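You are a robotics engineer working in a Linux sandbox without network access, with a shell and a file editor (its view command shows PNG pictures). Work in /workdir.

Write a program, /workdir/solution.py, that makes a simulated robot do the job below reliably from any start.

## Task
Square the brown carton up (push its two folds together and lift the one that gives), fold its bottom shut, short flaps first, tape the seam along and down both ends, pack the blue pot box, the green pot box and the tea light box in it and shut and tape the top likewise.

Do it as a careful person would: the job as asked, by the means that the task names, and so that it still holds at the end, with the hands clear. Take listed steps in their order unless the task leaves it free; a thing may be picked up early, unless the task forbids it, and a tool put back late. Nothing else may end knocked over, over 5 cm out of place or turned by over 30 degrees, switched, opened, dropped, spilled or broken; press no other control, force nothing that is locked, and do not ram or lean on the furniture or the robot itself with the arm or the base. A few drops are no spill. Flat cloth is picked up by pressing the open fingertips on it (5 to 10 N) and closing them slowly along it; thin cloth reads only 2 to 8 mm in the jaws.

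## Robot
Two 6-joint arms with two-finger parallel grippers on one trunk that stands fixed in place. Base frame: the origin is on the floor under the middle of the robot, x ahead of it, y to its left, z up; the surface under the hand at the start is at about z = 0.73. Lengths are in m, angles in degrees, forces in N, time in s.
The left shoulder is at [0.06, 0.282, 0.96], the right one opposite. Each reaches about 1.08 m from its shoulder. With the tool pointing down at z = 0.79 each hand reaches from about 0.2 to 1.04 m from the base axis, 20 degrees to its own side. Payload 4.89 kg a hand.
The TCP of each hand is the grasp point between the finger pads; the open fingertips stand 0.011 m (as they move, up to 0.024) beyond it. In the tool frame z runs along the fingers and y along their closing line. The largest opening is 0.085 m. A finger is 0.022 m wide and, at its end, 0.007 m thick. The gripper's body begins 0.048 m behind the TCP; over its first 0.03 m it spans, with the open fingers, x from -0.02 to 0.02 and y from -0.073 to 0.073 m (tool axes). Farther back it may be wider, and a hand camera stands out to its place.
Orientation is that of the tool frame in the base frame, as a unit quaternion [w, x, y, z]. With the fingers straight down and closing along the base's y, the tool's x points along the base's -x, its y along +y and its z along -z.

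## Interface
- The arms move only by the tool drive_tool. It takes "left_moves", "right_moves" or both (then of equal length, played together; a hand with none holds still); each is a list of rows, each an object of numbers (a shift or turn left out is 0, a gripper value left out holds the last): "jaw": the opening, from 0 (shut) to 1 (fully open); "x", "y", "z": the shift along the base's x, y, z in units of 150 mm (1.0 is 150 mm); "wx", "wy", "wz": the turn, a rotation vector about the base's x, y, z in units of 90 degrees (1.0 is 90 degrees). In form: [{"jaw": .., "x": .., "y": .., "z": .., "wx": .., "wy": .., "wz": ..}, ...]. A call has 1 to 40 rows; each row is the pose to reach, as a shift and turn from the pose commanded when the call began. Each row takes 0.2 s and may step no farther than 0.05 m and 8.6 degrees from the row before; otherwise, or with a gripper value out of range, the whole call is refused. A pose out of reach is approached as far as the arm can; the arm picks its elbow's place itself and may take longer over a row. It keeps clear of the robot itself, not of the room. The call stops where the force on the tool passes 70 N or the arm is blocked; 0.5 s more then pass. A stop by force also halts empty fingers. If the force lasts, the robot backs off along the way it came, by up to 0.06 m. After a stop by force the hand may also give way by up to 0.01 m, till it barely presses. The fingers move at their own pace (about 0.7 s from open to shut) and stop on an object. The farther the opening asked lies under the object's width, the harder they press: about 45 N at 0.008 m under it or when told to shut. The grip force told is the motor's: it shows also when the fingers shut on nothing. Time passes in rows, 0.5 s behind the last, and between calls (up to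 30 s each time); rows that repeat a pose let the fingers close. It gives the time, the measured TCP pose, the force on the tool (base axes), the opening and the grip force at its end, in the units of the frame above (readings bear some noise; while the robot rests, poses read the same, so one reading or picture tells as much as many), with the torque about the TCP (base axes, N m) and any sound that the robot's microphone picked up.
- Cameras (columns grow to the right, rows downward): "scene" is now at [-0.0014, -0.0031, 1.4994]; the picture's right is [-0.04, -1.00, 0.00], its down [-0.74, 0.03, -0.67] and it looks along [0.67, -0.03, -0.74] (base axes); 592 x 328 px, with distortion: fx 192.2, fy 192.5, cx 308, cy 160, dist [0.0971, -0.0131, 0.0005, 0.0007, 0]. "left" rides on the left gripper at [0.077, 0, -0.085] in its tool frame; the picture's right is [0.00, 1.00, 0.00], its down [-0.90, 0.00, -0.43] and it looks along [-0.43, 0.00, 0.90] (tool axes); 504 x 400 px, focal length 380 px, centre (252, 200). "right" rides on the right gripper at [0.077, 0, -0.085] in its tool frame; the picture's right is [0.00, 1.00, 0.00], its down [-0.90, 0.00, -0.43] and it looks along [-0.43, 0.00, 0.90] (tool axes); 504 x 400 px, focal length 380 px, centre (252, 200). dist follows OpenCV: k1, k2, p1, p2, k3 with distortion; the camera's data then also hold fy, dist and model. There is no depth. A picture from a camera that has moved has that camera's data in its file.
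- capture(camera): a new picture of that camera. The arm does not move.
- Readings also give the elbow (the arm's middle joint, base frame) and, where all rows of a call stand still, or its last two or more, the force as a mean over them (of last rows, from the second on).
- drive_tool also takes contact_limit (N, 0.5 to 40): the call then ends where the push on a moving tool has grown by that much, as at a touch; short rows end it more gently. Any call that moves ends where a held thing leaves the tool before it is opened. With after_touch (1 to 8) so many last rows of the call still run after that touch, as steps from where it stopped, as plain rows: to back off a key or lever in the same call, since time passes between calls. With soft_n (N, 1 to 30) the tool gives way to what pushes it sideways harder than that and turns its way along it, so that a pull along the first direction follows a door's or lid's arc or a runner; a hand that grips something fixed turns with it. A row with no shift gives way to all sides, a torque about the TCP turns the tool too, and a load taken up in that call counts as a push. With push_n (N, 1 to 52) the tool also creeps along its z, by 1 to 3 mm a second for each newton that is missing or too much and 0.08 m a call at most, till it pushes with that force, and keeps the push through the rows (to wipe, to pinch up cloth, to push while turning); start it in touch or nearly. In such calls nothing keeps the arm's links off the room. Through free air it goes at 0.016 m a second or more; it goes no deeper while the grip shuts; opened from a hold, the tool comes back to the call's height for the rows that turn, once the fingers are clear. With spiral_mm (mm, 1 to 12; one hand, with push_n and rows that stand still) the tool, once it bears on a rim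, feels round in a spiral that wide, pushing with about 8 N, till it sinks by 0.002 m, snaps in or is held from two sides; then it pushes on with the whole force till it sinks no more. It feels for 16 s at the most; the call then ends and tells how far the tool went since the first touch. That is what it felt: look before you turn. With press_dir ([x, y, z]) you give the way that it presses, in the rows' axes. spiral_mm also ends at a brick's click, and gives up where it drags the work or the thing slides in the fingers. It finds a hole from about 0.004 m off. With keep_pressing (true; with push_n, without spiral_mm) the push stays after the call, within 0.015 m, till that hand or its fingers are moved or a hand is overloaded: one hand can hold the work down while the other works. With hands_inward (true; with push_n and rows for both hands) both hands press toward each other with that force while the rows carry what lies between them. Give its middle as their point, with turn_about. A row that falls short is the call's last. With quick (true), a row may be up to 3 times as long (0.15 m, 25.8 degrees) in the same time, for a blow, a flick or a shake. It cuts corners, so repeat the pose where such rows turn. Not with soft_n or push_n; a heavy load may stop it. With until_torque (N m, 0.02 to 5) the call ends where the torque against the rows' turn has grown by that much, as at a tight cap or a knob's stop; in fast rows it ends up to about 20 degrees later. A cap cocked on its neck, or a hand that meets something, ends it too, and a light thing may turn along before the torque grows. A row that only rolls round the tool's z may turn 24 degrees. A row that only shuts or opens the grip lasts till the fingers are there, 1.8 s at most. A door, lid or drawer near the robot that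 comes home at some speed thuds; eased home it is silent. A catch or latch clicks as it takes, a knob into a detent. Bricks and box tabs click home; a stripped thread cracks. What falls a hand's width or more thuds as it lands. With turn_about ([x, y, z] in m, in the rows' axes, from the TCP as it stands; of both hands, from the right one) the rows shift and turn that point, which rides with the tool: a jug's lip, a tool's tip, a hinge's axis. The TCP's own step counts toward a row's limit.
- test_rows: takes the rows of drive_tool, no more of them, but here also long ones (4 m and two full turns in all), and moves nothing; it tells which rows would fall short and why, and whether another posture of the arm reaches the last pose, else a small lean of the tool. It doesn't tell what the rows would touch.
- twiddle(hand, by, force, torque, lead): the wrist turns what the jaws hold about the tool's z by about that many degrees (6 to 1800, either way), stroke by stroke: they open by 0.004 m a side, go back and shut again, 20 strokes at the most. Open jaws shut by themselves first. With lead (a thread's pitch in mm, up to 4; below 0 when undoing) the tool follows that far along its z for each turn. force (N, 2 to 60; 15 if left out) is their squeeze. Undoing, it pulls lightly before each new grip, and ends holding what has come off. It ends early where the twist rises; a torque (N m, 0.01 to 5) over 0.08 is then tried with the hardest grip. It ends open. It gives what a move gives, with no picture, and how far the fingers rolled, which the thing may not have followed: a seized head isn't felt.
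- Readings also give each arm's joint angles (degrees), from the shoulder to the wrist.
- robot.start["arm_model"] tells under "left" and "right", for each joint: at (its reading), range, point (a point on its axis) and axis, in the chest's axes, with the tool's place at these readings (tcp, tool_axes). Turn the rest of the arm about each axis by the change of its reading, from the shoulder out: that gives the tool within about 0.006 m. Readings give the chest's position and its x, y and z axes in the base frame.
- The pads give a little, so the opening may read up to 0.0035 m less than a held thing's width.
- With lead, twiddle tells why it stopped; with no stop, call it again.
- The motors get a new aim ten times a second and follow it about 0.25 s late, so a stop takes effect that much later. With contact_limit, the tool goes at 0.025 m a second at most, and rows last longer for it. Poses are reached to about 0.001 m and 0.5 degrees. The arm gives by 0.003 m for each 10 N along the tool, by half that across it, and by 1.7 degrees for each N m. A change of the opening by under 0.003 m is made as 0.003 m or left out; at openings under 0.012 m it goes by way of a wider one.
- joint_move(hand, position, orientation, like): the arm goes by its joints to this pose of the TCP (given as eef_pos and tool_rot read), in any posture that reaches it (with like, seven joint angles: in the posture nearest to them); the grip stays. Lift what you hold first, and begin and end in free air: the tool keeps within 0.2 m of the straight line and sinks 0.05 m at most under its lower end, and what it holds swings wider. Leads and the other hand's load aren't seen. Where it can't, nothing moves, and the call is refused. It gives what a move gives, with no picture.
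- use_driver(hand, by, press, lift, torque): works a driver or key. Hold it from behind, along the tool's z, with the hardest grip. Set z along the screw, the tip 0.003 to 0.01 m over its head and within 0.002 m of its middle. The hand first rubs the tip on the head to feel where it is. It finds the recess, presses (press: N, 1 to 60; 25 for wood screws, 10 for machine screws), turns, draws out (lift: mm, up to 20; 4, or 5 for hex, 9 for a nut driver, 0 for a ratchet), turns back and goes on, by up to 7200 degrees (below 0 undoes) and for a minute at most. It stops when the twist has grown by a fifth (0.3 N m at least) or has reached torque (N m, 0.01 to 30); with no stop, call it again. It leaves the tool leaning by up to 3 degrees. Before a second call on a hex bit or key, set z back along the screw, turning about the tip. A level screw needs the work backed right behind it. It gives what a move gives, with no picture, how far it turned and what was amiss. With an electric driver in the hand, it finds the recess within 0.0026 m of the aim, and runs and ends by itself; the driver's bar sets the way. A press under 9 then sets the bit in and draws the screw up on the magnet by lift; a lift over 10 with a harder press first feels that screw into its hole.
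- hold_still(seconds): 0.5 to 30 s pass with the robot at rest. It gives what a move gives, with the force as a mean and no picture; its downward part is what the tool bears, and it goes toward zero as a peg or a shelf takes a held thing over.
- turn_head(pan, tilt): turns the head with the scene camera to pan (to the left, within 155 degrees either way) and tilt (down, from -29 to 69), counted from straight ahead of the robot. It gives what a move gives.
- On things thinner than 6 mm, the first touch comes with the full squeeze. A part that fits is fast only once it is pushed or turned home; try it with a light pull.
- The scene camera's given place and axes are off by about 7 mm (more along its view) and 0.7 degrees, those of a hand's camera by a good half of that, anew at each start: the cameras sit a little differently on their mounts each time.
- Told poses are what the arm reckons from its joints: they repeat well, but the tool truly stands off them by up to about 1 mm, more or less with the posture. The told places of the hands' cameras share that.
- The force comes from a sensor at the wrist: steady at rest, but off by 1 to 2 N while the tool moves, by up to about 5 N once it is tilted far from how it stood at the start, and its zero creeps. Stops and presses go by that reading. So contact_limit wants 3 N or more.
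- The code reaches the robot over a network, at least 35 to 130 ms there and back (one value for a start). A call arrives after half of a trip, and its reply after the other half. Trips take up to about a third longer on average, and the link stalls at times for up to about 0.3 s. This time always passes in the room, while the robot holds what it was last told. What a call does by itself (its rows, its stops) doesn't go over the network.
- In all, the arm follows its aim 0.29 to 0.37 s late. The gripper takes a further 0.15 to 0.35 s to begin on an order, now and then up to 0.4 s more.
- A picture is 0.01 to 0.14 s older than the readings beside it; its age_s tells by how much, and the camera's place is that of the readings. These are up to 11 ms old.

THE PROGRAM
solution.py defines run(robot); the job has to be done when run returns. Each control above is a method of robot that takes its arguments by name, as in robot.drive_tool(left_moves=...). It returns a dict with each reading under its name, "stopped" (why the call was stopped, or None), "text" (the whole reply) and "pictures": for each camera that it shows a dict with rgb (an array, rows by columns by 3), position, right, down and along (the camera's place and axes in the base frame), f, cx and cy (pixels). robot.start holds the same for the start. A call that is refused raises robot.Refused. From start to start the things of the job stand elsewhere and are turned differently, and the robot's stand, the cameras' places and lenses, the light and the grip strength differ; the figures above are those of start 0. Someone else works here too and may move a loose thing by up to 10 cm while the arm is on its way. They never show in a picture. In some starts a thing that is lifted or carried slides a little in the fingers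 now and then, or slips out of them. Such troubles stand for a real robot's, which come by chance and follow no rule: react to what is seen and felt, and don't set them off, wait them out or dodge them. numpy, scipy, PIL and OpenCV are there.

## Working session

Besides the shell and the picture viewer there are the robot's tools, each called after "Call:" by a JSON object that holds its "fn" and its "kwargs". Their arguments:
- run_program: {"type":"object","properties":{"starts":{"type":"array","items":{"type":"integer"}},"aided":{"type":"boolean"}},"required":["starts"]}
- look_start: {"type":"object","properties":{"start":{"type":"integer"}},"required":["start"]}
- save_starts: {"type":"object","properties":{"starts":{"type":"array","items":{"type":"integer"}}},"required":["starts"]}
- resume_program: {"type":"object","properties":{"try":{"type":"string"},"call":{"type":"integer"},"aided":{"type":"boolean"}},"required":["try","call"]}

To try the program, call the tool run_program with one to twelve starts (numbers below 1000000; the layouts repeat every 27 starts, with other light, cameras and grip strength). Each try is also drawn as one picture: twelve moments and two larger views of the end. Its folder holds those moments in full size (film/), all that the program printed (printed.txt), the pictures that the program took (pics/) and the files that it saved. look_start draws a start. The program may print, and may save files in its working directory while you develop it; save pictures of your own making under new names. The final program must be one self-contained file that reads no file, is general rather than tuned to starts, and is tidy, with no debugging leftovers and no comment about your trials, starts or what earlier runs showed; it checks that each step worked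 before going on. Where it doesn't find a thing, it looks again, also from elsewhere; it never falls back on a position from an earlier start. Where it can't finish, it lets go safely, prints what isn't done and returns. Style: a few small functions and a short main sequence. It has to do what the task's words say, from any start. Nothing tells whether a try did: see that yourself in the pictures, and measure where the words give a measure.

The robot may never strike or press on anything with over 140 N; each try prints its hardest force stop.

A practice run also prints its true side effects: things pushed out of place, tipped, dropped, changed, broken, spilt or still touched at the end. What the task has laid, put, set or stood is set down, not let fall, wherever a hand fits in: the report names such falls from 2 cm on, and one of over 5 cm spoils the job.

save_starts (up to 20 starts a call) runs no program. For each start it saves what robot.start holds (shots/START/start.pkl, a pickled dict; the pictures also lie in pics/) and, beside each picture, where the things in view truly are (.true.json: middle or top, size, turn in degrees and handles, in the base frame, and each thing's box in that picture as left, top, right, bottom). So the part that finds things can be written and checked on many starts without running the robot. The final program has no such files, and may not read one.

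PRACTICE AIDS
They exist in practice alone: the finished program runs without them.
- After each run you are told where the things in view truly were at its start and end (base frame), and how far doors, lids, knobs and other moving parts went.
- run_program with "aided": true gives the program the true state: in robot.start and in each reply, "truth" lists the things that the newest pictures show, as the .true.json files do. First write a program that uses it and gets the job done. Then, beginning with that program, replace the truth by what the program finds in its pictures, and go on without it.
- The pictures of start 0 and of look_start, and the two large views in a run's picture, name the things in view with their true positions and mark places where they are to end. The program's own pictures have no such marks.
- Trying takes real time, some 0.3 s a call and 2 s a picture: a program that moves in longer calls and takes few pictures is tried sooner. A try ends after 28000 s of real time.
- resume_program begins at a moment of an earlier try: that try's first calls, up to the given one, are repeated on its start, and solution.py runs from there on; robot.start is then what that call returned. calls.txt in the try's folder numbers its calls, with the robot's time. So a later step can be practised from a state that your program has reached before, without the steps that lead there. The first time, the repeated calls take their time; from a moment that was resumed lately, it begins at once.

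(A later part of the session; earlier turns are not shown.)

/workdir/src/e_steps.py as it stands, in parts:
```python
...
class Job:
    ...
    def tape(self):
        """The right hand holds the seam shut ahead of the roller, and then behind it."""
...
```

```bash
cd /workdir; cat src/d1_match.py src/d2_eyes.py
```

```text
# ---------------------------------------------------------------- matching shapes to pictures
# A shape is a list of convex outlines: frame, corners in that frame, and the tint by which the inside stands out, if any.

WHITE, DARK, RED, WARM, BUFF = (0, 0.3, 0.7), (-0.3, -0.4, -0.3), (1, -1, 0), (1, 0, -1), (-0.8, 1.4, 0)
BY_CHANCE = 0.2


def rectangle(length, width):
    return np.array([[1, 1, 0], [-1, 1, 0], [-1, -1, 0], [1, -1, 0]]) * [length / 2, width / 2, 0]


def circle(radius):
    return radius * np.array([heading(deg) for deg in range(0, 360, 15)])


def hidden(eye, points, outlines):
    """Which points lie behind one of the rectangles."""
    behind = np.zeros(len(points), bool)
    for frame, corners, _ in outlines:
        if len(corners) == 4:
            a, b = apply(inv(frame), eye), apply(inv(frame), points)
            t = a[2] / (a[2] - b[:, 2] + 1e-12)
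            behind |= (t > 0) & (t < 0.995) & (abs(a + t[:, None] * (b - a))[:, :2] < corners[0, :2]).all(axis=1)
    return behind


class View:
    """A picture, the pose of its camera, and the part of it that the balls of the arms leave free."""

    def __init__(self, picture, camera, balls):
        self.camera, self.maps = camera, {}
        self.lens = np.array([[picture['f'], 0, picture['cx']], [0, picture.get('fy', picture['f']), picture['cy']], [0, 0, 1]])
        image = cv2.undistort(np.float32(picture['rgb']) + 20, self.lens, np.array(picture.get('dist', [0.0] * 5)))
        self.colours = np.log(np.maximum(image, 20))
        v, u = np.indices(image.shape[:2])
        rays = np.dstack([u, v, np.ones_like(u)]) @ inv(self.lens).T
        rays = np.float32(rays / norm(rays, axis=2, keepdims=True))
        free = image.min(axis=2) > 19.9
        for centre, radius in zip(apply(inv(camera), balls[:, :3]), balls[:, 3]):
            if norm(centre) > radius:
                free &= rays @ np.float32(centre) < np.sqrt(centre @ centre - radius ** 2)
        self.free = cv2.erode(np.uint8(free), np.ones((5, 5)), borderValue=0) > 0

    def pixels(self, points):
        """Of points in the camera's frame."""
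        return points[..., :2] / np.maximum(points[..., 2:], 0.01) * np.diag(self.lens)[:2] + self.lens[:2, 2]

    def cells(self, points):
        u, v = np.moveaxis(self.pixels(points) + 0.5, -1, 0).astype(int)
        return v.clip(0, self.free.shape[0] - 1), u.clip(0, self.free.shape[1] - 1)

    def ridges(self, tint):
        """For 24 directions, how strong an edge runs across that direction at each pixel, from 0 to 255."""
        grey = self.colours.mean(axis=2, keepdims=True)
        image = self.colours @ np.float32(tint) if tint else 2 * self.colours - grey
        (v, u), found = np.mgrid[-7:8, -7:8], [None] * 24
        for i in range(12):
            c, s = cosd(15 * i), sind(15 * i)
            kernel = (u * c + v * s) * np.exp(-(u * c + v * s) ** 2 / 2.9 - (v * c - u * s) ** 2 / 32)
            step = cv2.filter2D(image, -1, 2 * kernel / abs(kernel).sum())
            for j, size in ((i, step), (i + 12, -step)) if tint else ((i, norm(step, axis=2) / 1.7),):
                ahead, behind = (cv2.warpAffine(size, np.array([[1, 0, k * c], [0, 1, k * s]]), size.shape[::-1]) for k in (1, -1))
                faint = 0.05 + 3 * np.median(abs(size[::4, ::4]))
                found[j] = np.uint8(255 * size ** 2 / (size ** 2 + faint ** 2)) * (self.free & (size >= np.maximum(ahead, behind).clip(0)))
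        return found if tint else found[:12] * 2

    def near_edges(self, tint, blur):
        if (tint, blur) not in self.maps:
            if not blur:
                maps = self.ridges(tint)
            else:
                disc = cv2.getStructuringElement(cv2.MORPH_ELLIPSE, (2 * blur + 1,) * 2)
                maps = [cv2.GaussianBlur(cv2.dilate(one, disc), None, 0.8 * blur) for one in self.near_edges(tint, 0)]
            self.maps[tint, blur] = np.array(maps)
        return self.maps[tint, blur]

    def marks(self, outlines):
        """For each outline, points on its visible edges, and the direction in which the inside lies from each."""
        eye = self.camera[:3, 3]
        for frame, corners, _ in outlines:
            seen_from = inv(self.camera) @ frame
            if corners[:, 2].any():
                corners = corners[cv2.convexHull(np.float32(self.pixels(apply(seen_from, corners))), None, True, False)[:, 0]]
            elif apply(inv(frame), eye)[2] < 0:
                corners = corners[::-1]
            ring = np.vstack([corners, corners[:1]])
            along = np.r_[0, np.cumsum(norm(np.diff(ring, axis=0), axis=1))]
            step = np.clip(along[-1] / 60, 0.012 * apart(frame, self.camera), 0.012)
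            points, ahead = (np.array([np.interp(np.arange(d, along[-1], step) + more, along, axis) for axis in ring.T]).T
                             for d, more in ((step / 2, 0), (step / 2, 1e-4)))
            u, v = (self.pixels(apply(seen_from, ahead)) - self.pixels(apply(seen_from, points))).T
            shown = ~hidden(eye, apply(frame, points), outlines)
            yield points[shown], np.round(np.degrees(np.arctan2(-u, v)) / 15).astype(int)[shown] % 24


class Match:
    """How well shape(values) lies on the edges in the views, for values near the given ones."""

    def __init__(self, views, shape, values):
        outlines, nudged = shape(values), [shape(values + nudge) for nudge in 1e-4 * np.eye(len(values))]
        self.values, self.groups = values, []
        for view in views:
            for i, (points, directions) in enumerate(view.marks(outlines)):
                here, *there = (apply(inv(view.camera) @ some[i][0], points) for some in [outlines] + nudged)
                if len(points):
                    self.groups.append((view, outlines[i][2], directions, np.float32(here), np.float32((np.array(there) - here) / 1e-4)))

    def look_up(self, trials, tolerance):
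        """For each trial and each mark: how near it is to a strong edge, and whether it can be seen."""
        strength, seen = [], []
        for view, tint, directions, points, slopes in self.groups:
            blur = 2 ** int(np.log2(np.clip(tolerance * view.lens[0, 0] / np.median(norm(points, axis=1)), 1, 16)))
            v, u = view.cells(points + np.tensordot(np.float32(trials - self.values), slopes, 1))
            strength.append(view.near_edges(tint, blur)[directions, v, u])
            seen.append(view.free[v, u])
        return np.hstack(strength) / np.float32(255), np.hstack(seen)

    def scores(self, trials, tolerance):
        strength, seen = self.look_up(trials, tolerance)
        return ((strength - BY_CHANCE) * seen).sum(axis=1)

    def supports(self, trials, tolerance):
        """The mean strength of the edges under the marks that can be seen; less where only a few can."""
        strength, seen = self.look_up(trials, tolerance)
        return (strength * seen).sum(axis=1) / (seen.sum(axis=1) + 25)

    def support(self):
        return self.supports(self.values[None], 0.002)[0]


def refined(views, shape, start, spread):
    """The match near the start values, found by ever narrower random trials."""
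    values, scatter = np.array(start, float), np.diag(spread) ** 2
    for tolerance in (0.008, 0.004, 0.002, 0.001):
        match = Match(views, shape, values)
        for _ in range(4):
            trials = CHANCE.multivariate_normal(values, scatter, 400)
            scores = match.scores(trials, tolerance) - 0.5 * (((trials - start) / spread) ** 2).sum(axis=1)
            leading = trials[np.argsort(-scores)[:40]]
            values, scatter = leading.mean(axis=0), 1.5 * np.cov(leading.T) + np.diag(spread) ** 2 * (10 * tolerance) ** 2
    return Match(views, shape, values)


def searched(views, shape, spread, reach, yaws, step):
    """Matches at the most likely places; the first values are x, y and yaw."""
    xs, ys = (np.array_split(np.arange(-r, r, step), int(r / step / 16) + 1) for r in np.broadcast_to(reach, 2))
    tiles = [np.pad(list(itertools.product(x, y, [yaw])), [(0, 0), (0, len(spread) - 3)]) for x in xs for y in ys for yaw in yaws]
    supports = np.hstack([Match(views, shape, tile.mean(axis=0)).supports(tile, 1.3 * step) for tile in tiles])
    trials, found = np.vstack(tiles), []
    for _ in range(2 + len(xs)):
        start = trials[np.argmax(supports)]
        supports[(norm(trials[:, :2] - start[:2], axis=1) < 4 * step) & (abs(trials[:, 2] - start[2]) < 100)] = 0
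        found.append(refined(views, shape, start, spread))
    return found


# ---------------------------------------------------------------- how the things look

PICTURE = CAMERA @ turn(Z, 90)  # a hand camera's right, down and along in the tool frame
TAPE_WIDTH = 0.048
CONVINCING = {'board': 0.3, 'leaflet': 0.3, GUN: 0.45, 'flat carton': 0.2, **dict.fromkeys(BOXES, 0.5)}
SUPPORT = {}  # DEV


def block(size, rounding=0.0):
    corners = np.array(list(itertools.product((-1, 1), repeat=3)))
    bulges = rounding * np.array([unit(v) for v in itertools.product((0, 1), repeat=3) if any(v)])
    return (corners[:, None] * (np.array(size) / 2 - rounding + bulges)).reshape(-1, 3)


def fingers_shape(frame):
    """The open fingers: the light side of each, and its dark pad with the rounded end."""
    pad = [(s * (0.0059 + 0.0051 * cosd(a)), 0.0046 + 0.0051 * sind(a)) for s in (-1, 1) for a in (0, 30, 60, 90)]
    pad += [(-0.011, -0.027), (0.011, -0.027)]
    return ([(frame @ shift(0.011, s * 0.0467, -0.01) @ turn(Y, 90), rectangle(0.034, 0.0051), WHITE) for s in (-1, 1)]
            + [(frame, np.array([(x, s * y, z) for x, z in pad for y in (0.0425, 0.0441)]), DARK) for s in (-1, 1)])


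def board_shape(frame):
    return [(frame @ shift(z=-0.006), block((*BOARD, 0.012)), WARM)]


def leaflet_shape(frame):
    return [(frame @ turn(X, LEAFLET_LEAN + 90), rectangle(*LEAFLET), WHITE)]


def gun_shape(frame):
    """The handle, the hub, the face and the whole of the roll, and the corner of the side plate."""
    roll = frame @ shift(0.0367, 0.0091, 0.0538)
    return [(frame @ shift(-0.0878, -0.018, 0.028), block((0.13, 0.0209, 0.038), 0.005), RED), (roll, circle(0.0372), RED),
            (roll, circle(0.0541), None), (roll, np.vstack([circle(0.0541), circle(0.0541) - TAPE_WIDTH * Z]), None),
            (frame @ shift(-0.0229, -0.004, 0.0023), rectangle(0.03, 0.055), None)]


def box_shape(frame, name):
    length, width, height = BOXES[name]
    return [(frame @ shift(z=height), rectangle(length - 0.001, width - 0.001), WHITE),
            (frame @ shift(z=height / 2), block(BOXES[name], 0.0012), None)]


def flat_shape(frame):
    """The upper layer: a long panel, and a short one that slopes down to the fold that gives, which is at the frame's x."""
    crease = frame @ shift(0.03, 0, 0.0128)
    outlines = [(crease @ shift(y=s * (WALL + FLAP) / 2), rectangle(0.0057, FLAP), DARK) for s in (-1, 1)]
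    for panel, length in ((crease @ shift(-LENGTH / 2), LENGTH), (crease @ turn(Y, 2.2) @ shift(WIDTH / 2), WIDTH)):
        outlines += [(panel, rectangle(length, WALL), BUFF), (panel, rectangle(length - 0.0055, FLAT[1]), BUFF)]
    return outlines


def carton_shape(frame, shear, flaps):
    """Both faces of the walls and flaps. flaps tells how far those that show are folded inward, by hand and kind."""
    outlines = []
    for hand, long in itertools.product(HANDS, (True, False)):
        at = hinge(frame, hand, long) @ (shift(y=-WIDTH / 2 * sind(shear)) if long else turn(Z, -shear))
        width, high = (LENGTH, WALL) if long else (WIDTH, WALL - 0.008)
        plates = [(at @ shift(z=-high), high, width)]
        if frame[2, 3] > BOARD_TOP + UPRIGHT + FLAP / 2:
            low = FLAP + (WALL - high) / 2
            plates.append((at @ shift(z=-high - low), low, width - 0.0055))
        if (hand, long) in flaps:
            plates.append((at @ turn(Y, -flaps[hand, long]), FLAP + 0.0007, width - 0.0055))
        outlines += [(foot @ shift(x, 0, tall / 2) @ turn(Y, 90), rectangle(tall, wide), None) for foot, tall, wide in plates for x in (0, CARD)]
    return outlines


def tape_shape(frame):
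    return [(frame @ shift(z=0.001), rectangle(LENGTH + 2 * CARD, TAPE_WIDTH), RED)]


def shape_of(name, frame, shear=0.0, left=0.0, right=0.0):
    plain = {'board': board_shape, 'leaflet': leaflet_shape, GUN: gun_shape, 'flat carton': flat_shape}
    if name in plain or name in BOXES:
        return plain[name](frame) if name in plain else box_shape(frame, name)
    state = name.split()[0]
    folded = 90 if state in ('shut', 'taped') else -47 if 'spread' in name else 0
    flaps = {('left', True): folded + left, ('right', True): folded + right}
    if state == 'open':
        flaps.update({(hand, False): 0 for hand in HANDS})
    seam = {'shut': [(frame @ shift(z=0.0005), rectangle(LENGTH, 0.002), DARK)], 'taped': tape_shape(frame)}
    return carton_shape(frame, shear, flaps) + seam.get(state, [])


def doubts(name):
    """By how much the values after x, y and yaw may be off: a box's height and tilt, the carton's shear and long flaps."""
    if name in BOXES:
        return [0.004, 6, 6]
    if 'carton' in name and 'flat' not in name:
        return [6 if name == 'open carton' else 1] + [6 if 'spread' in name else 2] * 2
    return []


def moved(name, guess, values):
    frame = level(guess, guess[2, 3]) @ shift(*values[:2]) @ turn(Z, values[2])
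    if name in BOXES:
        middle = BOXES[name][2] / 2
        return frame @ shift(z=middle + values[3]) @ turn(X, values[4]) @ turn(Y, values[5]) @ shift(z=-middle)
    return frame


def looks_right(views, name, frame):
    """What the outline alone does not tell: that there is tape on the seam, and which pot is pictured on a lid."""
    if name == 'taped carton':
        return refined(views, lambda off: tape_shape(frame @ shift(y=off[0]) @ turn(Z, off[1])), np.zeros(2), np.array([0.002, 1])).support() > 0.15
    if 'pot' not in name:
        return True
    lid = apply(frame, [(x, y, BOXES[name][2]) for x in np.linspace(-0.022, 0.022, 11) for y in np.linspace(-0.022, 0.022, 11)])
    blueness = 0
    for view in views:
        cells = view.cells(apply(inv(view.camera), lid))
        blue = view.colours[cells][view.free[cells]] @ [0, -1, 1]
        blueness += (blue - np.median(blue)).sum() if len(blue) else 0
    return (blueness > 0) == ('blue' in name)


def sighted(views, name, guess, reach, swing, step=0.006, suits=None):
    """The frame at which the views show that thing, within reach of the guess and turned by up to swing; or None."""
    def shape(values):
        return shape_of(name, moved(name, guess, values), *values[3:])
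    spread = np.array([step, step, 3, *doubts(name)])
    near = refined(views, shape, 0 * spread, spread)
    matches = [near] + searched(views, shape, spread, reach, np.arange(-swing, swing + 1, 7.5), step)
    for match in sorted(matches, key=lambda match: -match.support() * (1.1 if match is near else 1)):
        frame = moved(name, guess, match.values)
        if match.support() > CONVINCING.get(name, 0.28) and looks_right(views, name, frame) and (not suits or suits(frame)):
            SUPPORT[name] = match  # DEV
            return frame
    return None


def facing(frame, direction):
    """The frame, turned round if its x points away from that direction."""
    return frame if frame[:3, 0] @ direction > 0 else frame @ turn(Z, 180)


def finger_balls(tool, opening):
    tip = 0.011 + 0.013 * np.sqrt(max(0, 1 - opening / 0.085))
    chain = np.array([(0, opening / 2 + 0.005, tip - 0.008, 0.012), (0, opening / 2 + 0.01, tip - 0.035, 0.015),
                      (0, opening / 2 + 0.02, tip - 0.047, 0.016), (0, 0.055, -0.06, 0.022)])
    balls = np.vstack([np.linspace(a, b, 4) * [1, s, 1, 1] for a, b in zip(chain, chain[1:]) for s in (-1, 1)])
    return np.c_[apply(tool, balls[:, :3]), balls[:, 3]]


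class Eyes:
    def __init__(self, robot, arms):
        self.robot, self.arms = robot, arms
        self.mounts = {}  # hand: where its camera really sits, in the frame that it is told to have

    def view(self, camera):
        picture, arms = self.robot.capture(camera=camera)['pictures'][camera], self.arms
        if camera in HANDS and camera not in self.mounts:
            self.calibrate(camera, [self.robot.start['pictures'][camera], picture])
        told = pose(picture['position'], np.array([picture[axis] for axis in ('right', 'down', 'along')]).T)
        balls = [finger_balls(arms.measured(h), arms.width(h)) for h in HANDS]
        balls += [arm_balls(h, joints(h, arms.measured(h)), None, False) for h in HANDS if h != camera]
        return View(picture, told @ self.mounts.get(camera, pose()), np.vstack(balls))

    def calibrate(self, hand, pictures):
        """A camera sees its own open fingers shifted by as much as it sits off its place."""
        views = [View(picture, PICTURE, np.zeros((0, 4))) for picture in pictures]
        match = max((refined(views, lambda off: fingers_shape(pose(PICTURE[:3, :3] @ off)), np.zeros(3), np.array([0.003, 0.003, 0.005]))
                     for _ in range(3)), key=Match.support)
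        self.mounts[hand] = pose(-match.values)

    def glance(self):
        """Board and leaflet as the head sees them, or None."""
        views = [self.view('scene')]
        board = sighted(views, 'board', shift(0.6, 0.1, BOARD_TOP), (0.4, 0.6), 90, step=0.02)
        if board is None:
            return None
        board = facing(board, cross(Z, board[:3, 3]))
        leaflet = sighted(views, 'leaflet', board @ shift(0, -0.31, 0.121), (0.3, 0.12), 30, step=0.012)
        return None if leaflet is None else Bench(board, leaflet)

    def survey(self, bench):
        """Enter on the bench what the hands' cameras show; tells what is still missing."""
        views, reach = [self.view(hand) for hand in HANDS], np.array(BOARD) / 2
        if not bench.lying:
            for name, doubt in (('board', 0.06), ('leaflet', 0.05)):
                closer = sighted(views, name, getattr(bench, name), doubt, 7.5)
                setattr(bench, name, getattr(bench, name) if closer is None else closer)
        searches = {GUN: (reach, 180, 0.01), **{name: (reach + 0.04, 45 if 'pot' in name else 90, 0.006) for name in reversed(BOXES)},
                    'flat carton': (reach - 0.05, 180, 0.008)}
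        for name in [name for name in searches if name not in (*bench.lying, bench.shape)]:
            def apart_from_others(frame):
                return name not in BOXES or all(gap_between(frame, BOXES[name], *part) > -0.01 for part in bench.loose())
            found = sighted(views, name, bench.board, *searches[name], apart_from_others)
            if found is not None:
                bench.note(name, level(found, BOARD_TOP))
        return [name for name in searches if name not in (*bench.lying, bench.shape)]

    def find(self, name, guess, hands, reach):
        return sighted([self.view(hand) for hand in hands], name, guess, reach, 15 + 250 * reach)

    def held(self, name, hand):
        """The tool's pose in the frame of the thing that it holds, which may have slid and turned between the fingers; or None."""
        def slid(values):
            return GRIPS[name] @ shift(values[0], 0, values[1]) @ turn(Y, values[2])

        def shape(values):
            return shape_of(name, self.arms.measured(hand) @ inv(slid(values)))
        views, spread = [self.view(hand)], np.array([0.002, 0.002, 2])
        matches = [refined(views, shape, 0 * spread, spread)] + searched(views, shape, spread, (0.018, 0.018), range(-18, 19, 3), 0.002)
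        match = max(matches, key=lambda match: match.scores(match.values[None], 0.001)[0] - norm(match.values / spread))
        SUPPORT[name] = match  # DEV
        return slid(match.values) if match.support() > 0.4 else None
```

```bash
cd /workdir; cat src/z_dev.py; cat tmp/log.sh; cat build.sh; ls runs | tail -20; ls runs/045_start83
```

```text
# ---------------------------------------------------------------- DEV: logging
import pickle, traceback, sys
np.set_printoptions(precision=3, suppress=True, linewidth=220)


def off(A, B):
    D = inv(A) @ B
    return '[%.1f %.1f %.1f mm %.1f deg]' % (*(D[:3, 3] * 1000), azimuth(D[:3, 0]))


def tool_of(r, hand):
    return pose(r[hand + '_eef_pos'], Rotation.from_quat(np.roll(r[hand + '_tool_rot'], -1)).as_matrix())


def nearest_yaw(T, guess, period):
    if guess is None:
        return T
    d = azimuth(T[:3, 0]) - azimuth(guess[:3, 0])
    return T @ turn(Z, wrap(d, period) - d)


def true_frame(shape, K, guess):
    if shape in BOXES:
        t = K.get(shape)
        return t and nearest_yaw(pose(np.array(t['centre']) - [0, 0, BOXES[shape][2] / 2]) @ turn(Z, t['yaw']), guess, 180 if 'tea' in shape else 90)
    if shape == 'tape gun':
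        t = K.get('red tape gun')
        return t and pose([*t['centre'][:2], t['centre'][2] - GUN_AXIS]) @ turn(Z, t['yaw'])
    if shape == 'flat carton':
        t = K.get('brown carton inside')
        return t and pose([*t['top'][:2], 0.742]) @ turn(Z, t['yaw']) @ shift(0.07, 0.045) @ turn(Z, 180)
    c = lambda n: np.array(K[n]['centre']) if n in K else None
    f, b, l, r = (c('brown carton' + n) for n in ('', ' back wall', ' left wall', ' right wall'))
    pairs = [(p, q) for p, q in ((f, b), (l, r)) if p is not None and q is not None]
    if not pairs:
        return None
    mid = np.mean([p + q for p, q in pairs], axis=0) / 2
    g = azimuth(guess[:3, 0])
    yaws = [wrap(azimuth(p - q) + (90 if p is f else 0) - g, 180) for p, q in pairs]
    return pose([*mid[:2], guess[2, 3]]) @ turn(Z, g + yaws[-1])


def gun_grip(lean, up):
    return shift(-0.065, -0.018, GUN_AXIS + up) @ turn(Y, -lean) @ pointing(-Z, X)


def true_gun_grip(t, tool):
    from scipy.optimize import least_squares
    G = lambda x: shift(x[1], 0, x[2]) @ gun_grip(x[0], 0.003)
    def res(x):
        T = tool @ inv(G(x))
        return np.r_[apply(T, (0, 0, GUN_AXIS)) - t['centre'], apply(T, (-0.093, -0.018, GUN_AXIS)) - t['handles'][0], 0.001 * (np.degrees(np.arccos(T[2, 2])) - t['tilt']), x[2] * 0.5]
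    return G(least_squares(res, [45, 0, 0], x_scale=[1, 0.001, 0.001]).x)


def inspect_ends(job):
    c, blocks = job.bench.carton, job.bench.blocks(True)
    for s in (1, -1):
        point, stand = apply(c, (0.1 * s, 0, -0.03)), job.stand()
        views = [{h: viewing(point, -c[:3, :3] @ [s * cosd(a), sind(a), 0] * slant - Z, d, heading(b))} for h in HANDS for slant in (1.0, 0.7) for a in (0, 25, -25)
                 for d in (0.3, 0.24) for b in range(0, 360, 45)]
        def cost(v):
            (h, q), = angles(v).items()
            other = [arm_balls(o, stand[o], None, True) for o in HANDS if o != h]
            return abs(q - stand[h]).max() / 100 + 3 * (-(v[h] @ CAMERA)[2, 2]) - 200 * min(ENOUGH, *margins({h: q}, blocks, {}, True, other))
        v = min(views, key=cost)
        job.travel(v, 0.085)
        job.arms.robot.capture(camera=next(iter(v)))
        job.rest(v)


def carton_state(K):
    return ' '.join('%s=%s' % (''.join(w[0] for w in n.split()[2:]), t['now']) for n, t in sorted(K.items()) if 'carton' in n and 'now' in t)


LOG, NOTES, STATES, JOBS = [], [], [], []


def log(*words):
    LOG.append(' '.join(map(str, words)))


class Logged:
    def __init__(self, robot):
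        self.r, self.start, self.Refused, self.n, self.last, self.shots = robot, robot.start, robot.Refused, globals().get('FIRST', 0), robot.start, []

    def __getattr__(self, name):
        def call(**kw):
            st = [f.name for f in traceback.extract_stack()]
            tag = '>'.join(x for x in st[st.index('run') + 2:-1] if x not in ('glide', 'slide', '_drive', 'swing', 'persist', '<lambda>', '<listcomp>', 'call', 'step', 'view', 'spy'))
            out = getattr(self.r, name)(**kw)
            self.n += 1
            if name == 'capture':
                t = out.get('truth') or []
                K = {x['name']: x for x in (t['things'] if isinstance(t, dict) else t)}
                log('%3d %s %s  %s' % (self.n, tag, kw['camera'], carton_state(K)))
                fr, ctx = sys._getframe(), {}
                while fr:
                    if fr.f_code.co_name in ('find', 'held'):
                        ctx = dict(shape=fr.f_locals['name'], guess=fr.f_locals.get('guess'), grip=GRIPS.get(fr.f_locals['name']) if fr.f_code.co_name == 'held' else None)
                    fr = fr.f_back
                self.shots.append(dict(ctx, n=self.n, tag=tag, camera=kw['camera'], pic=out['pictures'][kw['camera']], truth=K,
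                                       reading={k: v for k, v in self.last.items() if k not in ('pictures', 'truth', 'arm_model')}))
                return out
            self.last = out
            hands = [h for h in HANDS if h + '_moves' in kw] or HANDS
            heard = [l for l in out['text'].splitlines() if 'heard' in l]
            short = ' '.join(l for l in out['text'].splitlines() if 'reach' in l)
            if short or out['stopped'] and 'left the tool' not in out['stopped']:
                NOTES.append('%d:stop' % self.n)
            log('%3d t%.0f %s x%d %s %s %s' % (self.n, out['time_s'], tag, len(kw.get(hands[0] + '_moves', [])), ' '.join(
                '%s p%s F%s w%.4f g%.0f' % (h[0].upper(), np.array(out[h + '_eef_pos']), np.round(out[h + '_force'], 1), out[h + '_grip_width'], out[h + '_grip_force'])
                for h in hands), 'STOP ' + out['stopped'] if out['stopped'] else short, ' '.join(heard)))
            return out
        return call


def spied(method):
    plain = getattr(Eyes, method)

    def spy(eyes, *args):
        n, name = len(eyes.robot.shots), args[0]
        SUPPORT.clear()
        found = plain(eyes, *args)
        K = {k: v for s in eyes.robot.shots[n:] for k, v in s['truth'].items()}
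        if method == 'survey':
            log('   => missing', found, {k: round(float(m.support()), 2) for k, m in SUPPORT.items()})
            NOTES.extend(found)
        elif found is None:
            log('   =>', name, 'NOT FOUND')
            NOTES.append('%d:no %s' % (eyes.robot.n, name))
        else:
            m, true = SUPPORT[name], None
            if method == 'find':
                true = true_frame(name, K, found)
                tilt = ' tilt %.0f (%s)' % (np.degrees(np.arccos(min(1, found[2, 2]))), K.get(name, {}).get('tilt')) if name in BOXES else ''
                log('   =>', name, 'sup %.2f' % m.support(), 'moved', off(args[1], found), 'error', true is not None and off(true, found), tilt, m.values[3:] if 'carton' in name else '')
            else:
                if name == GUN and 'red tape gun' in K:
                    true = true_gun_grip(K['red tape gun'], tool_of(eyes.robot.last, 'left'))
                log('   => held', name, 'sup %.2f' % m.support(), m.values * [1000, 1000, 1], true is not None and 1000 * (apply(true @ inv(found), ROLLER) - ROLLER + [0, 0, 0.0022]))
        return found
    setattr(Eyes, method, spy)


for _name in ('survey', 'find', 'held'):
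    spied(_name)
plain_run = run


def recorded(name):
    plain = getattr(Job, name)

    def step(job, *args):
        JOBS[:] = [job]
        state = {k: v for k, v in vars(job).items() if k not in ('arms', 'eyes', 'robot')}
        state = dict(state, bench=job.bench and vars(job.bench), opening=job.opening and vars(job.opening))
        STATES.append((job.robot.n, name, args, pickle.dumps((state, job.eyes.mounts, job.arms.held))))
        try:
            return plain(job, *args)
        except Trouble as e:
            log(traceback.format_exc(limit=-4))
            NOTES.append('%d:%s' % (job.robot.n, e))
            raise
    setattr(Job, name, step)


for _name in ('survey', 'square_up', 'fold_short_flaps', 'fold_long_flaps', 'tape', 'turn_over', 'spread_long_flaps', 'pack', 'carry', 'let_go'):
    recorded(_name)


def restored(robot, blob):
    state, mounts, held = pickle.loads(blob)
    job = Job(robot)
    vars(job).update(state)
    job.eyes.mounts, job.arms.held = mounts, held
    job.bench = Bench(None, None)
    vars(job.bench).update(state['bench'])
    job.opening = Opening(1, 30)
    vars(job.opening).update(state['opening'] or {})
    return job


def run(robot):
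    logged = Logged(robot)
    try:
        plain_run(logged)
        if STATES and STATES[-1][1] == 'tape' and 'FIRST' not in globals():
            inspect_ends(JOBS[0])
    except Exception:
        print(traceback.format_exc(limit=-3))
    logged.capture(camera='scene')
    print('; '.join(dict.fromkeys(NOTES))[:600])
    open('log.txt', 'w').write('\n'.join(LOG) + '\n')
    pickle.dump(logged.shots, open('shots.pkl', 'wb'))
    pickle.dump(STATES, open('states.pkl', 'wb'))
# log.sh [width] [run dir pattern]
d=$(ls -d /workdir/runs/${2:-*}* | tail -1); echo $d; cut -c1-${1:-200} $d/log.txt
# build.sh dev | final
cd /workdir/src
case $1 in
dev) cat a_core.py b_poses.py c_plan.py d1_match.py d2_eyes.py e_steps.py z_dev.py;;
final) cat a_core.py b_poses.py c_plan.py d1_match.py d2_eyes.py e_steps.py | grep -v '# DEV';;
esac > ../solution.py
python3 -m py_compile ../solution.py && wc -l ../solution.py
042_start4
043_start4
044_start54
044_start55
044_start56
044_start59
044_start62
044_start64
044_start71
044_start76
044_start79
044_start80
045_start81
045_start82
045_start83
045_start86
045_start89
045_start91
045_start92
045_start98
calls.txt
film
film.png
log.txt
pics
printed.txt
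shots.pkl
solution.py
states.pkl
```

```bash
cd /workdir
bash tmp/log.sh 210 045_start83 | sed -n '1,400p' | grep -n -E '=>|STOP|Trouble|Astray|reach' | cut -c1-260
```

```text
7:   => missing ['blue pot box'] {'board': 0.42, 'leaflet': 0.44, 'tape gun': 0.7, 'tea light box': 0.7, 'green pot box': 0.58, 'flat carton': 0.43}
12:   => missing [] {'blue pot box': 0.68}
15:   => flat carton sup 0.44 moved [0.6 -4.2 0.0 mm -0.1 deg] error [-1.5 -3.0 0.0 mm -0.1 deg]  []
20:   => flat carton sup 0.27 moved [3.2 6.3 0.0 mm 0.7 deg] error [1.7 3.3 0.0 mm 0.5 deg]  []
47:   => open carton sup 0.50 moved [-2.0 2.4 0.0 mm -0.1 deg] error [-0.3 0.0 0.0 mm 0.2 deg]  [-8.316  0.26   0.991]
51:   => open carton sup 0.69 moved [-0.3 0.5 0.0 mm -0.4 deg] error [-0.6 0.6 0.0 mm -0.3 deg]  [-7.999  0.959  0.383]
62:   => half-shut carton sup 0.60 moved [-1.6 -1.3 0.0 mm 1.3 deg] error [-1.2 -0.0 0.0 mm 0.5 deg]  [0.714 1.915 0.416]
80:   => shut carton sup 0.54 moved [0.4 -8.8 0.0 mm 0.8 deg] error [-0.1 3.0 0.0 mm 0.2 deg]  [ 1.711  0.107 -1.336]
84:   => tape gun sup 0.67 moved [-3.2 2.4 0.0 mm 0.3 deg] error [0.5 0.6 0.0 mm 0.2 deg]  
92:   => held tape gun sup 0.60 [ 0.776 -0.544 -0.121] [-0.05   0.     3.843]
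138:   => held tape gun sup 0.63 [ 0.098 -1.185 -0.367] [0.572 0.    3.791]
152:   => tape gun sup 0.70 moved [-0.5 0.6 0.0 mm 0.2 deg] error [1.4 1.4 0.0 mm 0.4 deg]  
155:   => taped carton sup 0.43 moved [1.3 -3.2 0.0 mm 0.5 deg] error [-0.9 0.6 0.0 mm -0.1 deg]  [ 1.557 -3.656 -0.139]
160:   => shut carton sup 0.64 moved [0.2 -0.3 0.0 mm -0.1 deg] error [-0.7 0.3 0.0 mm -0.2 deg]  [1.109 0.182 0.003]
194:   => open carton sup 0.60 moved [2.2 -0.6 0.0 mm -0.2 deg] error [2.1 -0.4 0.0 mm -2.1 deg]  [-2.277  1.177  0.514]
198:   => open carton sup 0.64 moved [-3.6 0.3 0.0 mm -0.3 deg] error [-1.4 -0.1 0.0 mm -0.3 deg]  [-2.619  1.734  0.025]
203:   => open carton spread sup 0.67 moved [0.7 2.2 0.0 mm 0.4 deg] error [-0.9 0.5 0.0 mm 0.3 deg]  [-2.835  0.203 -2.704]
208:   => blue pot box sup 0.73 moved [-0.1 0.6 0.8 mm 0.8 deg] error [-0.5 1.3 0.8 mm 0.7 deg]  tilt 1 (0) 
215:   => held blue pot box sup 0.63 [-0.368 -0.957  0.524] False
228:   => blue pot box sup 0.74 moved [-0.9 -0.7 0.8 mm 0.1 deg] error [0.3 0.1 0.8 mm 0.4 deg]  tilt 1 (1) 
231:   => open carton spread sup 0.66 moved [1.0 -0.8 0.0 mm 0.0 deg] error [0.1 -0.3 0.0 mm 0.3 deg]  [-2.51  -3.863 -2.837]
235:   => green pot box sup 0.71 moved [3.9 4.9 -1.0 mm -3.8 deg] error [3.3 5.4 1.0 mm 0.4 deg]  tilt 14 (16) 
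237:214 t492 pack>carry>take x3 R p[ 0.531 -0.394  0.793] F[-1.3  0.5  1.7] w0.0784 g0 STOP stopped in row 3 (right hand): the force on the tool changed by as much as was asked; the commanded pose now lies on the r
247:    raise Astray(name, frame)
248:<run_path>.Astray: the green pot box is not where it should be
260:    raise Astray(name, frame)
261:<run_path>.Astray: the green pot box is not where it should be
265:   => green pot box sup 0.71 moved [-7.7 -61.4 6.8 mm 10.0 deg] error [0.9 -3.3 4.2 mm 0.9 deg]  tilt 7 (0) 
268:   => open carton spread sup 0.63 moved [-2.4 -1.0 0.0 mm -0.4 deg] error [-2.3 -1.3 0.0 mm -0.1 deg]  [-2.561 -4.14  -2.086]
272:   => green pot box sup 0.71 moved [-0.7 0.8 -9.8 mm -0.3 deg] error [-0.6 0.9 1.1 mm 0.6 deg]  tilt 2 (0) 
280:   => held green pot box sup 0.62 [-1.141 -1.107  0.624] False
293:   => green pot box sup 0.74 moved [-3.1 -0.2 0.3 mm 0.6 deg] error [-2.9 -0.7 0.3 mm 0.5 deg]  tilt 5 (0) 
296:   => open carton spread sup 0.67 moved [1.7 1.7 0.0 mm 0.4 deg] error [-0.6 0.4 0.0 mm 0.4 deg]  [-2.86  -1.142 -2.492]
301:   => tea light box sup 0.70 moved [-0.1 2.1 0.2 mm 0.3 deg] error [-0.6 1.7 0.2 mm 0.3 deg]  tilt 1 (0) 
308:   => held tea light box sup 0.63 [-0.063 -0.988  0.4  ] False
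321:   => tea light box sup 0.68 moved [-1.1 0.1 1.7 mm -0.4 deg] error [-0.5 1.2 1.7 mm -0.1 deg]  tilt 1 (0) 
325:   => open carton spread sup 0.66 moved [0.5 0.3 0.0 mm -0.3 deg] error [-0.1 0.7 0.0 mm 0.0 deg]  [-2.799 -3.258 -1.636]
336:   => half-shut carton spread sup 0.59 moved [-1.7 -1.6 0.0 mm 0.9 deg] error [-1.3 -1.0 0.0 mm 1.0 deg]  [ -2.088  -1.311 -18.227]
355:   => shut carton sup 0.64 moved [1.8 0.9 0.0 mm -0.1 deg] error [0.7 2.5 0.0 mm 0.1 deg]  [-2.489  0.364 -0.811]
359:   => tape gun sup 0.66 moved [-0.7 0.4 0.0 mm 0.2 deg] error [0.5 0.3 0.0 mm 0.4 deg]  
367:   => held tape gun sup 0.59 [ 1.527  0.299 -0.083] [0.431 0.    4.795]
382:322 t735 tape>start_tape>roll_on_top>roll x6 L p[ 0.464 -0.111  1.038] F[-2.6  0.1  0.4] w0.0220 g36 left hand out of reach, approached as far as the arm can: row 3 (row 3: the arm would meet the other arm; sho
383:323 t736 tape>start_tape>roll_on_top>roll x3 L p[ 0.464 -0.111  1.038] F[-2.3  0.2  0.3] w0.0220 g36 left hand out of reach, approached as far as the arm can: row 1 (row 1: the arm would meet the other arm; sho
394:    raise Trouble(stop)
395:<run_path>.Trouble: out of reach, approached as far as the arm can: row 1 (row 1: the arm would meet the other arm; short by 0.012 m and 1.0 degrees)
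```

View /workdir/runs/045_start83/film.png

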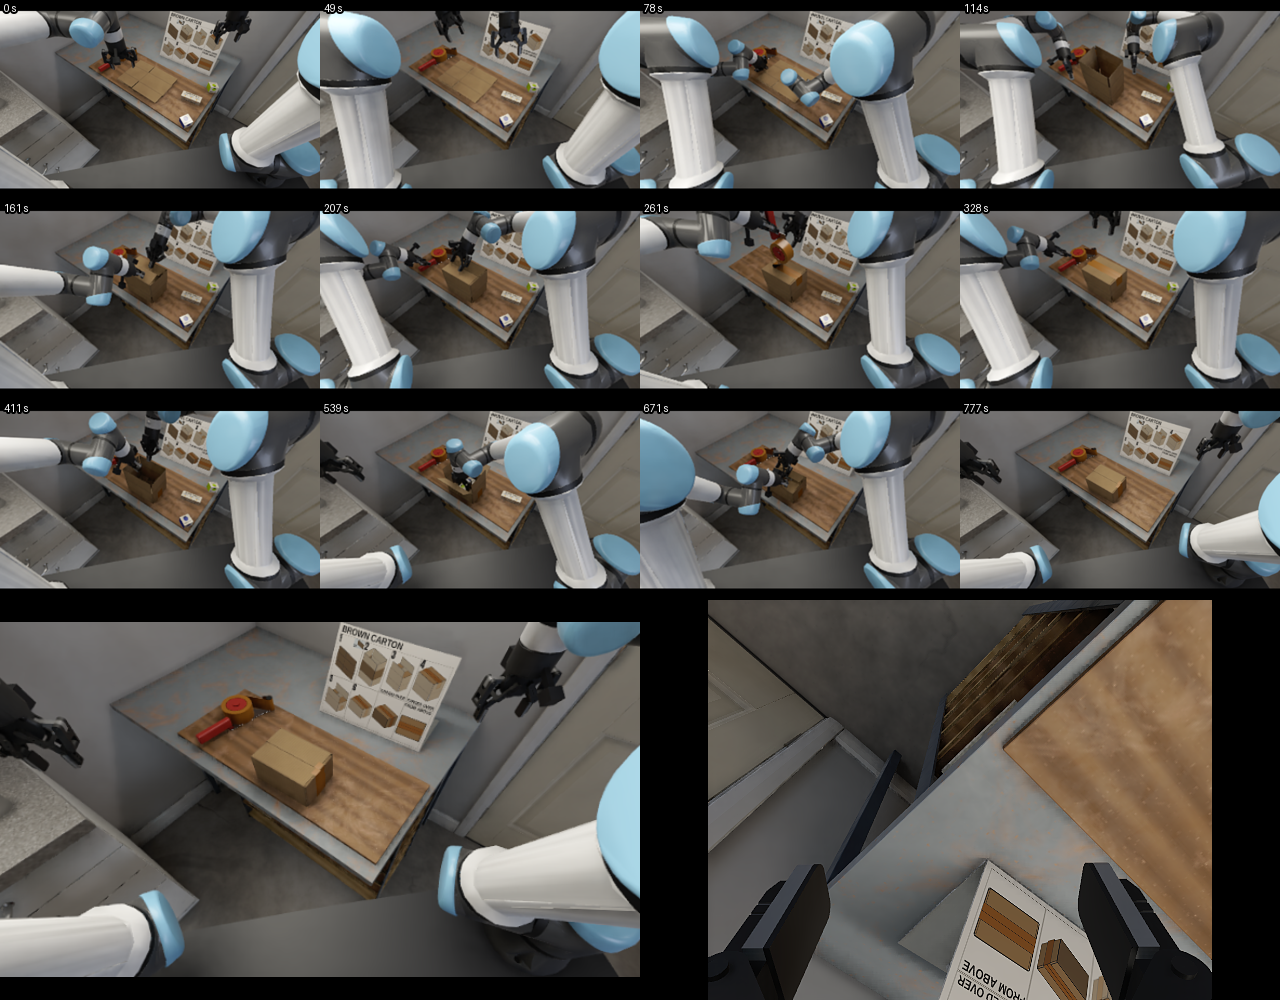

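```bash
cd /workdir; sed -n '232,266p;366,420p' runs/045_start83/log.txt | cut -c1-330
```

```text
211 t487 pack>carry>take>travel x14 R p[ 0.525 -0.39   0.872] F[ 0.4  0.5 -0.2] w0.0784 g0  
212 pack>carry>take>confirm>find right  btf=-49.5 fbf=90.5 ftf=-48.5 ltf=1.2 rbf=97.5 rtf=0.2 rw=87.3
   => green pot box sup 0.71 moved [3.9 4.9 -1.0 mm -3.8 deg] error [3.3 5.4 1.0 mm 0.4 deg]  tilt 14 (16) 
213 t490 pack>carry>take x4 R p[ 0.537 -0.4    0.823] F[-0.6  0.1  0.6] w0.0784 g0  
214 t492 pack>carry>take x3 R p[ 0.531 -0.394  0.793] F[-1.3  0.5  1.7] w0.0784 g0 STOP stopped in row 3 (right hand): the force on the tool changed by as much as was asked; the commanded pose now lies on the row's line, as far along as the tool got 
215 t494 pack>carry>take>set_fingers x6 R p[ 0.531 -0.394  0.793] F[-1.4  0.1  2. ] w0.0784 g0  
216 t496 pack>carry>take x6 R p[ 0.545 -0.408  0.869] F[-0.8  0.2  0.4] w0.0784 g0  
Traceback (most recent call last):
  File "solution.py", line 1554, in step
    return plain(job, *args)
  File "solution.py", line 1176, in carry
    self.take(name, hand, box)
    ~~~~~~~~~^^^^^^^^^^^^^^^^^
  File "solution.py", line 1142, in take
    raise Astray(name, frame)
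<run_path>.Astray: the green pot box is not where it should be

Traceback (most recent call last):
  File "solution.py", line 1362, in pack
    self.carry(name, slots, carton[2, 3] + FLAP + 0.02 - slots[0][2, 3])
    ~~~~~~~~~~^^^^^^^^^^^^^^^^^^^^^^^^^^^^^^^^^^^^^^^^^^^^^^^^^^^^^^^^^^
  File "solution.py", line 1554, in step
    return plain(job, *args)
  File "solution.py", line 1176, in carry
    self.take(name, hand, box)
    ~~~~~~~~~^^^^^^^^^^^^^^^^^
  File "solution.py", line 1142, in take
    raise Astray(name, frame)
<run_path>.Astray: the green pot box is not where it should be

217 t497 locate>travel x3 R p[ 0.521 -0.419  0.951] F[-1.  -0.6 -0.1] w0.0853 g0  
218 locate>find right  btf=-49.5 ftf=-48.5 ltf=1.2 rbf=97.5 rtf=0.2 rw=87.3
   => green pot box sup 0.71 moved [-7.7 -61.4 6.8 mm 10.0 deg] error [0.9 -3.3 4.2 mm 0.9 deg]  tilt 7 (0) 
219 t502 pack>locate>travel x12 L p[0.585 0.094 1.05 ] F[-0.9  0.1 -0.3] w0.0853 g0  
220 pack>locate>find left  bbf=90.5 btf=-49.5 bw=92.7 fbf=90.5 ftf=-48.5 lbf=98.1 ltf=1.2 lw=87.3 rbf=97.5 rtf=0.2 rw=87.3
   => held tape gun sup 0.59 [ 1.527  0.299 -0.083] [0.431 0.    4.795]
308 t715 tape>start_tape>feel x4 L p[ 0.433 -0.145  0.984] F[-0.3  0.6 -5.9] w0.0220 g36  
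309 t716 tape>start_tape>feel x3 L p[ 0.441 -0.136  0.984] F[-0.4  0.6 -6.3] w0.0220 g36  
310 t718 tape>start_tape>feel x3 L p[ 0.444 -0.134  0.985] F[-0.9  0.5 -6.6] w0.0220 g36  
311 t719 tape>start_tape>feel x3 L p[ 0.445 -0.132  0.984] F[-2.2 -1.9 -6.4] w0.0220 g36  
312 t720 tape>start_tape>feel x3 L p[ 0.447 -0.13   0.985] F[-2.8 -2.  -6. ] w0.0220 g36  heard: rip
313 t722 tape>start_tape>feel x3 L p[ 0.448 -0.128  0.985] F[-4.5 -3.8 -6.5] w0.0220 g36  
314 t724 tape>start_tape>roll x10 L p[ 0.449 -0.127  1.048] F[ 0.   0.9 -6.5] w0.0220 g36  heard: rip
315 t726 tape>start_tape>feel x3 L p[ 0.455 -0.121  1.048] F[-0.2  0.9 -6.6] w0.0220 g36  
316 t727 tape>start_tape>feel x3 L p[ 0.454 -0.121  1.046] F[ 0.   1.1 -6.7] w0.0220 g36  
317 t728 tape>start_tape>feel x3 L p[ 0.455 -0.121  1.044] F[-0.3  1.  -6.4] w0.0220 g35  
318 t730 tape>start_tape>feel x3 L p[ 0.455 -0.121  1.042] F[-0.3  1.3 -6.5] w0.0220 g36  
319 t731 tape>start_tape>feel x3 L p[ 0.455 -0.121  1.041] F[-0.3  1.2 -3.6] w0.0220 g36  
320 t732 tape>start_tape>feel x3 L p[ 0.455 -0.121  1.04 ] F[-0.8  1.1 -1.6] w0.0220 g35  heard: rip
321 t733 tape>start_tape>feel x3 L p[ 0.454 -0.121  1.039] F[-0.5  0.5  0.4] w0.0220 g36  
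322 t735 tape>start_tape>roll_on_top>roll x6 L p[ 0.464 -0.111  1.038] F[-2.6  0.1  0.4] w0.0220 g36 left hand out of reach, approached as far as the arm can: row 3 (row 3: the arm would meet the other arm; short by 0.005 m and 0.0 degrees) 
323 t736 tape>start_tape>roll_on_top>roll x3 L p[ 0.464 -0.111  1.038] F[-2.3  0.2  0.3] w0.0220 g36 left hand out of reach, approached as far as the arm can: row 1 (row 1: the arm would meet the other arm; short by 0.012 m and 1.0 degrees) 
Traceback (most recent call last):
  File "solution.py", line 1302, in start_tape
    up = self.roll_on_top(up, (-0.07, 70), (-0.04, 70))
  File "solution.py", line 1286, in roll_on_top
    self.roll((along, up, pitch))
    ~~~~~~~~~^^^^^^^^^^^^^^^^^^^^
  File "solution.py", line 1281, in roll
    self.arms.glide([self.roller_at(*place) for place in (*places, places[-1])], step=0.008, deg=4)
    ~~~~~~~~~~~~~~~^^^^^^^^^^^^^^^^^^^^^^^^^^^^^^^^^^^^^^^^^^^^^^^^^^^^^^^^^^^^^^^^^^^^^^^^^^^^^^^^
  File "solution.py", line 211, in glide
    raise Trouble(stop)
<run_path>.Trouble: out of reach, approached as far as the arm can: row 1 (row 1: the arm would meet the other arm; short by 0.012 m and 1.0 degrees)

324 t738 let_go x4 L p[ 0.444 -0.101  1.086] F[ 0.3  0.9 -7. ] w0.0220 g36  
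325 t741 let_go x4 R p[0.626 0.039 0.907] F[-1.5 -0.8 -0.6] w0.0853 g0  
326 t749 let_go>put_down>travel x33 L p[0.813 0.267 0.906] F[-0.1  1.  -5.7] w0.0220 g36  heard: snap
327 t751 let_go>put_down>travel x4 L p[0.837 0.265 0.86 ] F[-0.7  0.8 -5.9] w0.0220 g36  
328 let_go>put_down>grip>held left  bbf=90.2 btf=90.6 bw=92.6 fbf=90.2 ftf=90.6 lbf=98.0 ltf=100.7 lw=87.4 rw=87.4
   => held tape gun sup 0.62 [ 0.537 -1.073  0.541] [1.246 0.    2.359]
329 t757 let_go>put_down x6 L p[0.836 0.266 0.791] F[-0.7  0.1 -5.8] w0.0220 g36  
330 t758 let_go>put_down>feel x3 L p[0.836 0.266 0.791] F[-1.   0.  -5.6] w0.0220 g36  
331 t759 let_go>put_down>feel x3 L p[0.836 0.266 0.782] F[-0.6  0.5 -6.4] w0.0220 g36  
332 t760 let_go>put_down>feel x3 L p[0.836 0.266 0.78 ] F[-1.   0.9 -6.7] w0.0220 g36  
333 t762 let_go>put_down>feel x3 L p[0.837 0.266 0.779] F[-0.5  0.9 -5.7] w0.0220 g36  
334 t763 let_go>put_down>feel x3 L p[0.836 0.266 0.776] F[-0.3  0.9 -5.9] w0.0220 g36  
335 t764 let_go>put_down>feel x3 L p[0.837 0.266 0.775] F[-0.6  0.8 -5.8] w0.0220 g36  
336 t766 let_go>put_down>feel x3 L p[0.836 0.266 0.774] F[-0.2 -0.5 -2. ] w0.0220 g36  
337 t767 let_go>put_down>feel x3 L p[0.836 0.266 0.774] F[-1.9  1.   1.4] w0.0220 g36  
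338 t769 let_go>put_down x5 L p[0.836 0.266 0.773] F[-0.9  0.3 -2. ] w0.0504 g0  
339 t770 let_go>put_down x4 L p[0.836 0.266 0.805] F[-0.3  0.6 -1.8] w0.0504 g0  
340 t771 let_go>put_down x3 L p[0.836 0.266 0.86 ] F[-1.2  0.3 -2.5] w0.0504 g0  
341 let_go>put_down>find left  bbf=90.2 btf=90.6 bw=92.6 fbf=90.2 ftf=90.6 lbf=98.0 ltf=100.7 lw=87.4 rw=87.4
   => tape gun sup 0.71 moved [-0.3 -0.3 0.0 mm -0.1 deg] error [0.8 0.8 0.0 mm 0.3 deg]  
342 t777 let_go>rest>travel x18 L p[0.449 0.45  1.05 ] F[-0.2  0.5  0. ] w0.0504 g0 R p[ 0.45 -0.45  1.05] F[0.8 0.3 0.1] w0.0853 g0  
343  scene  
```

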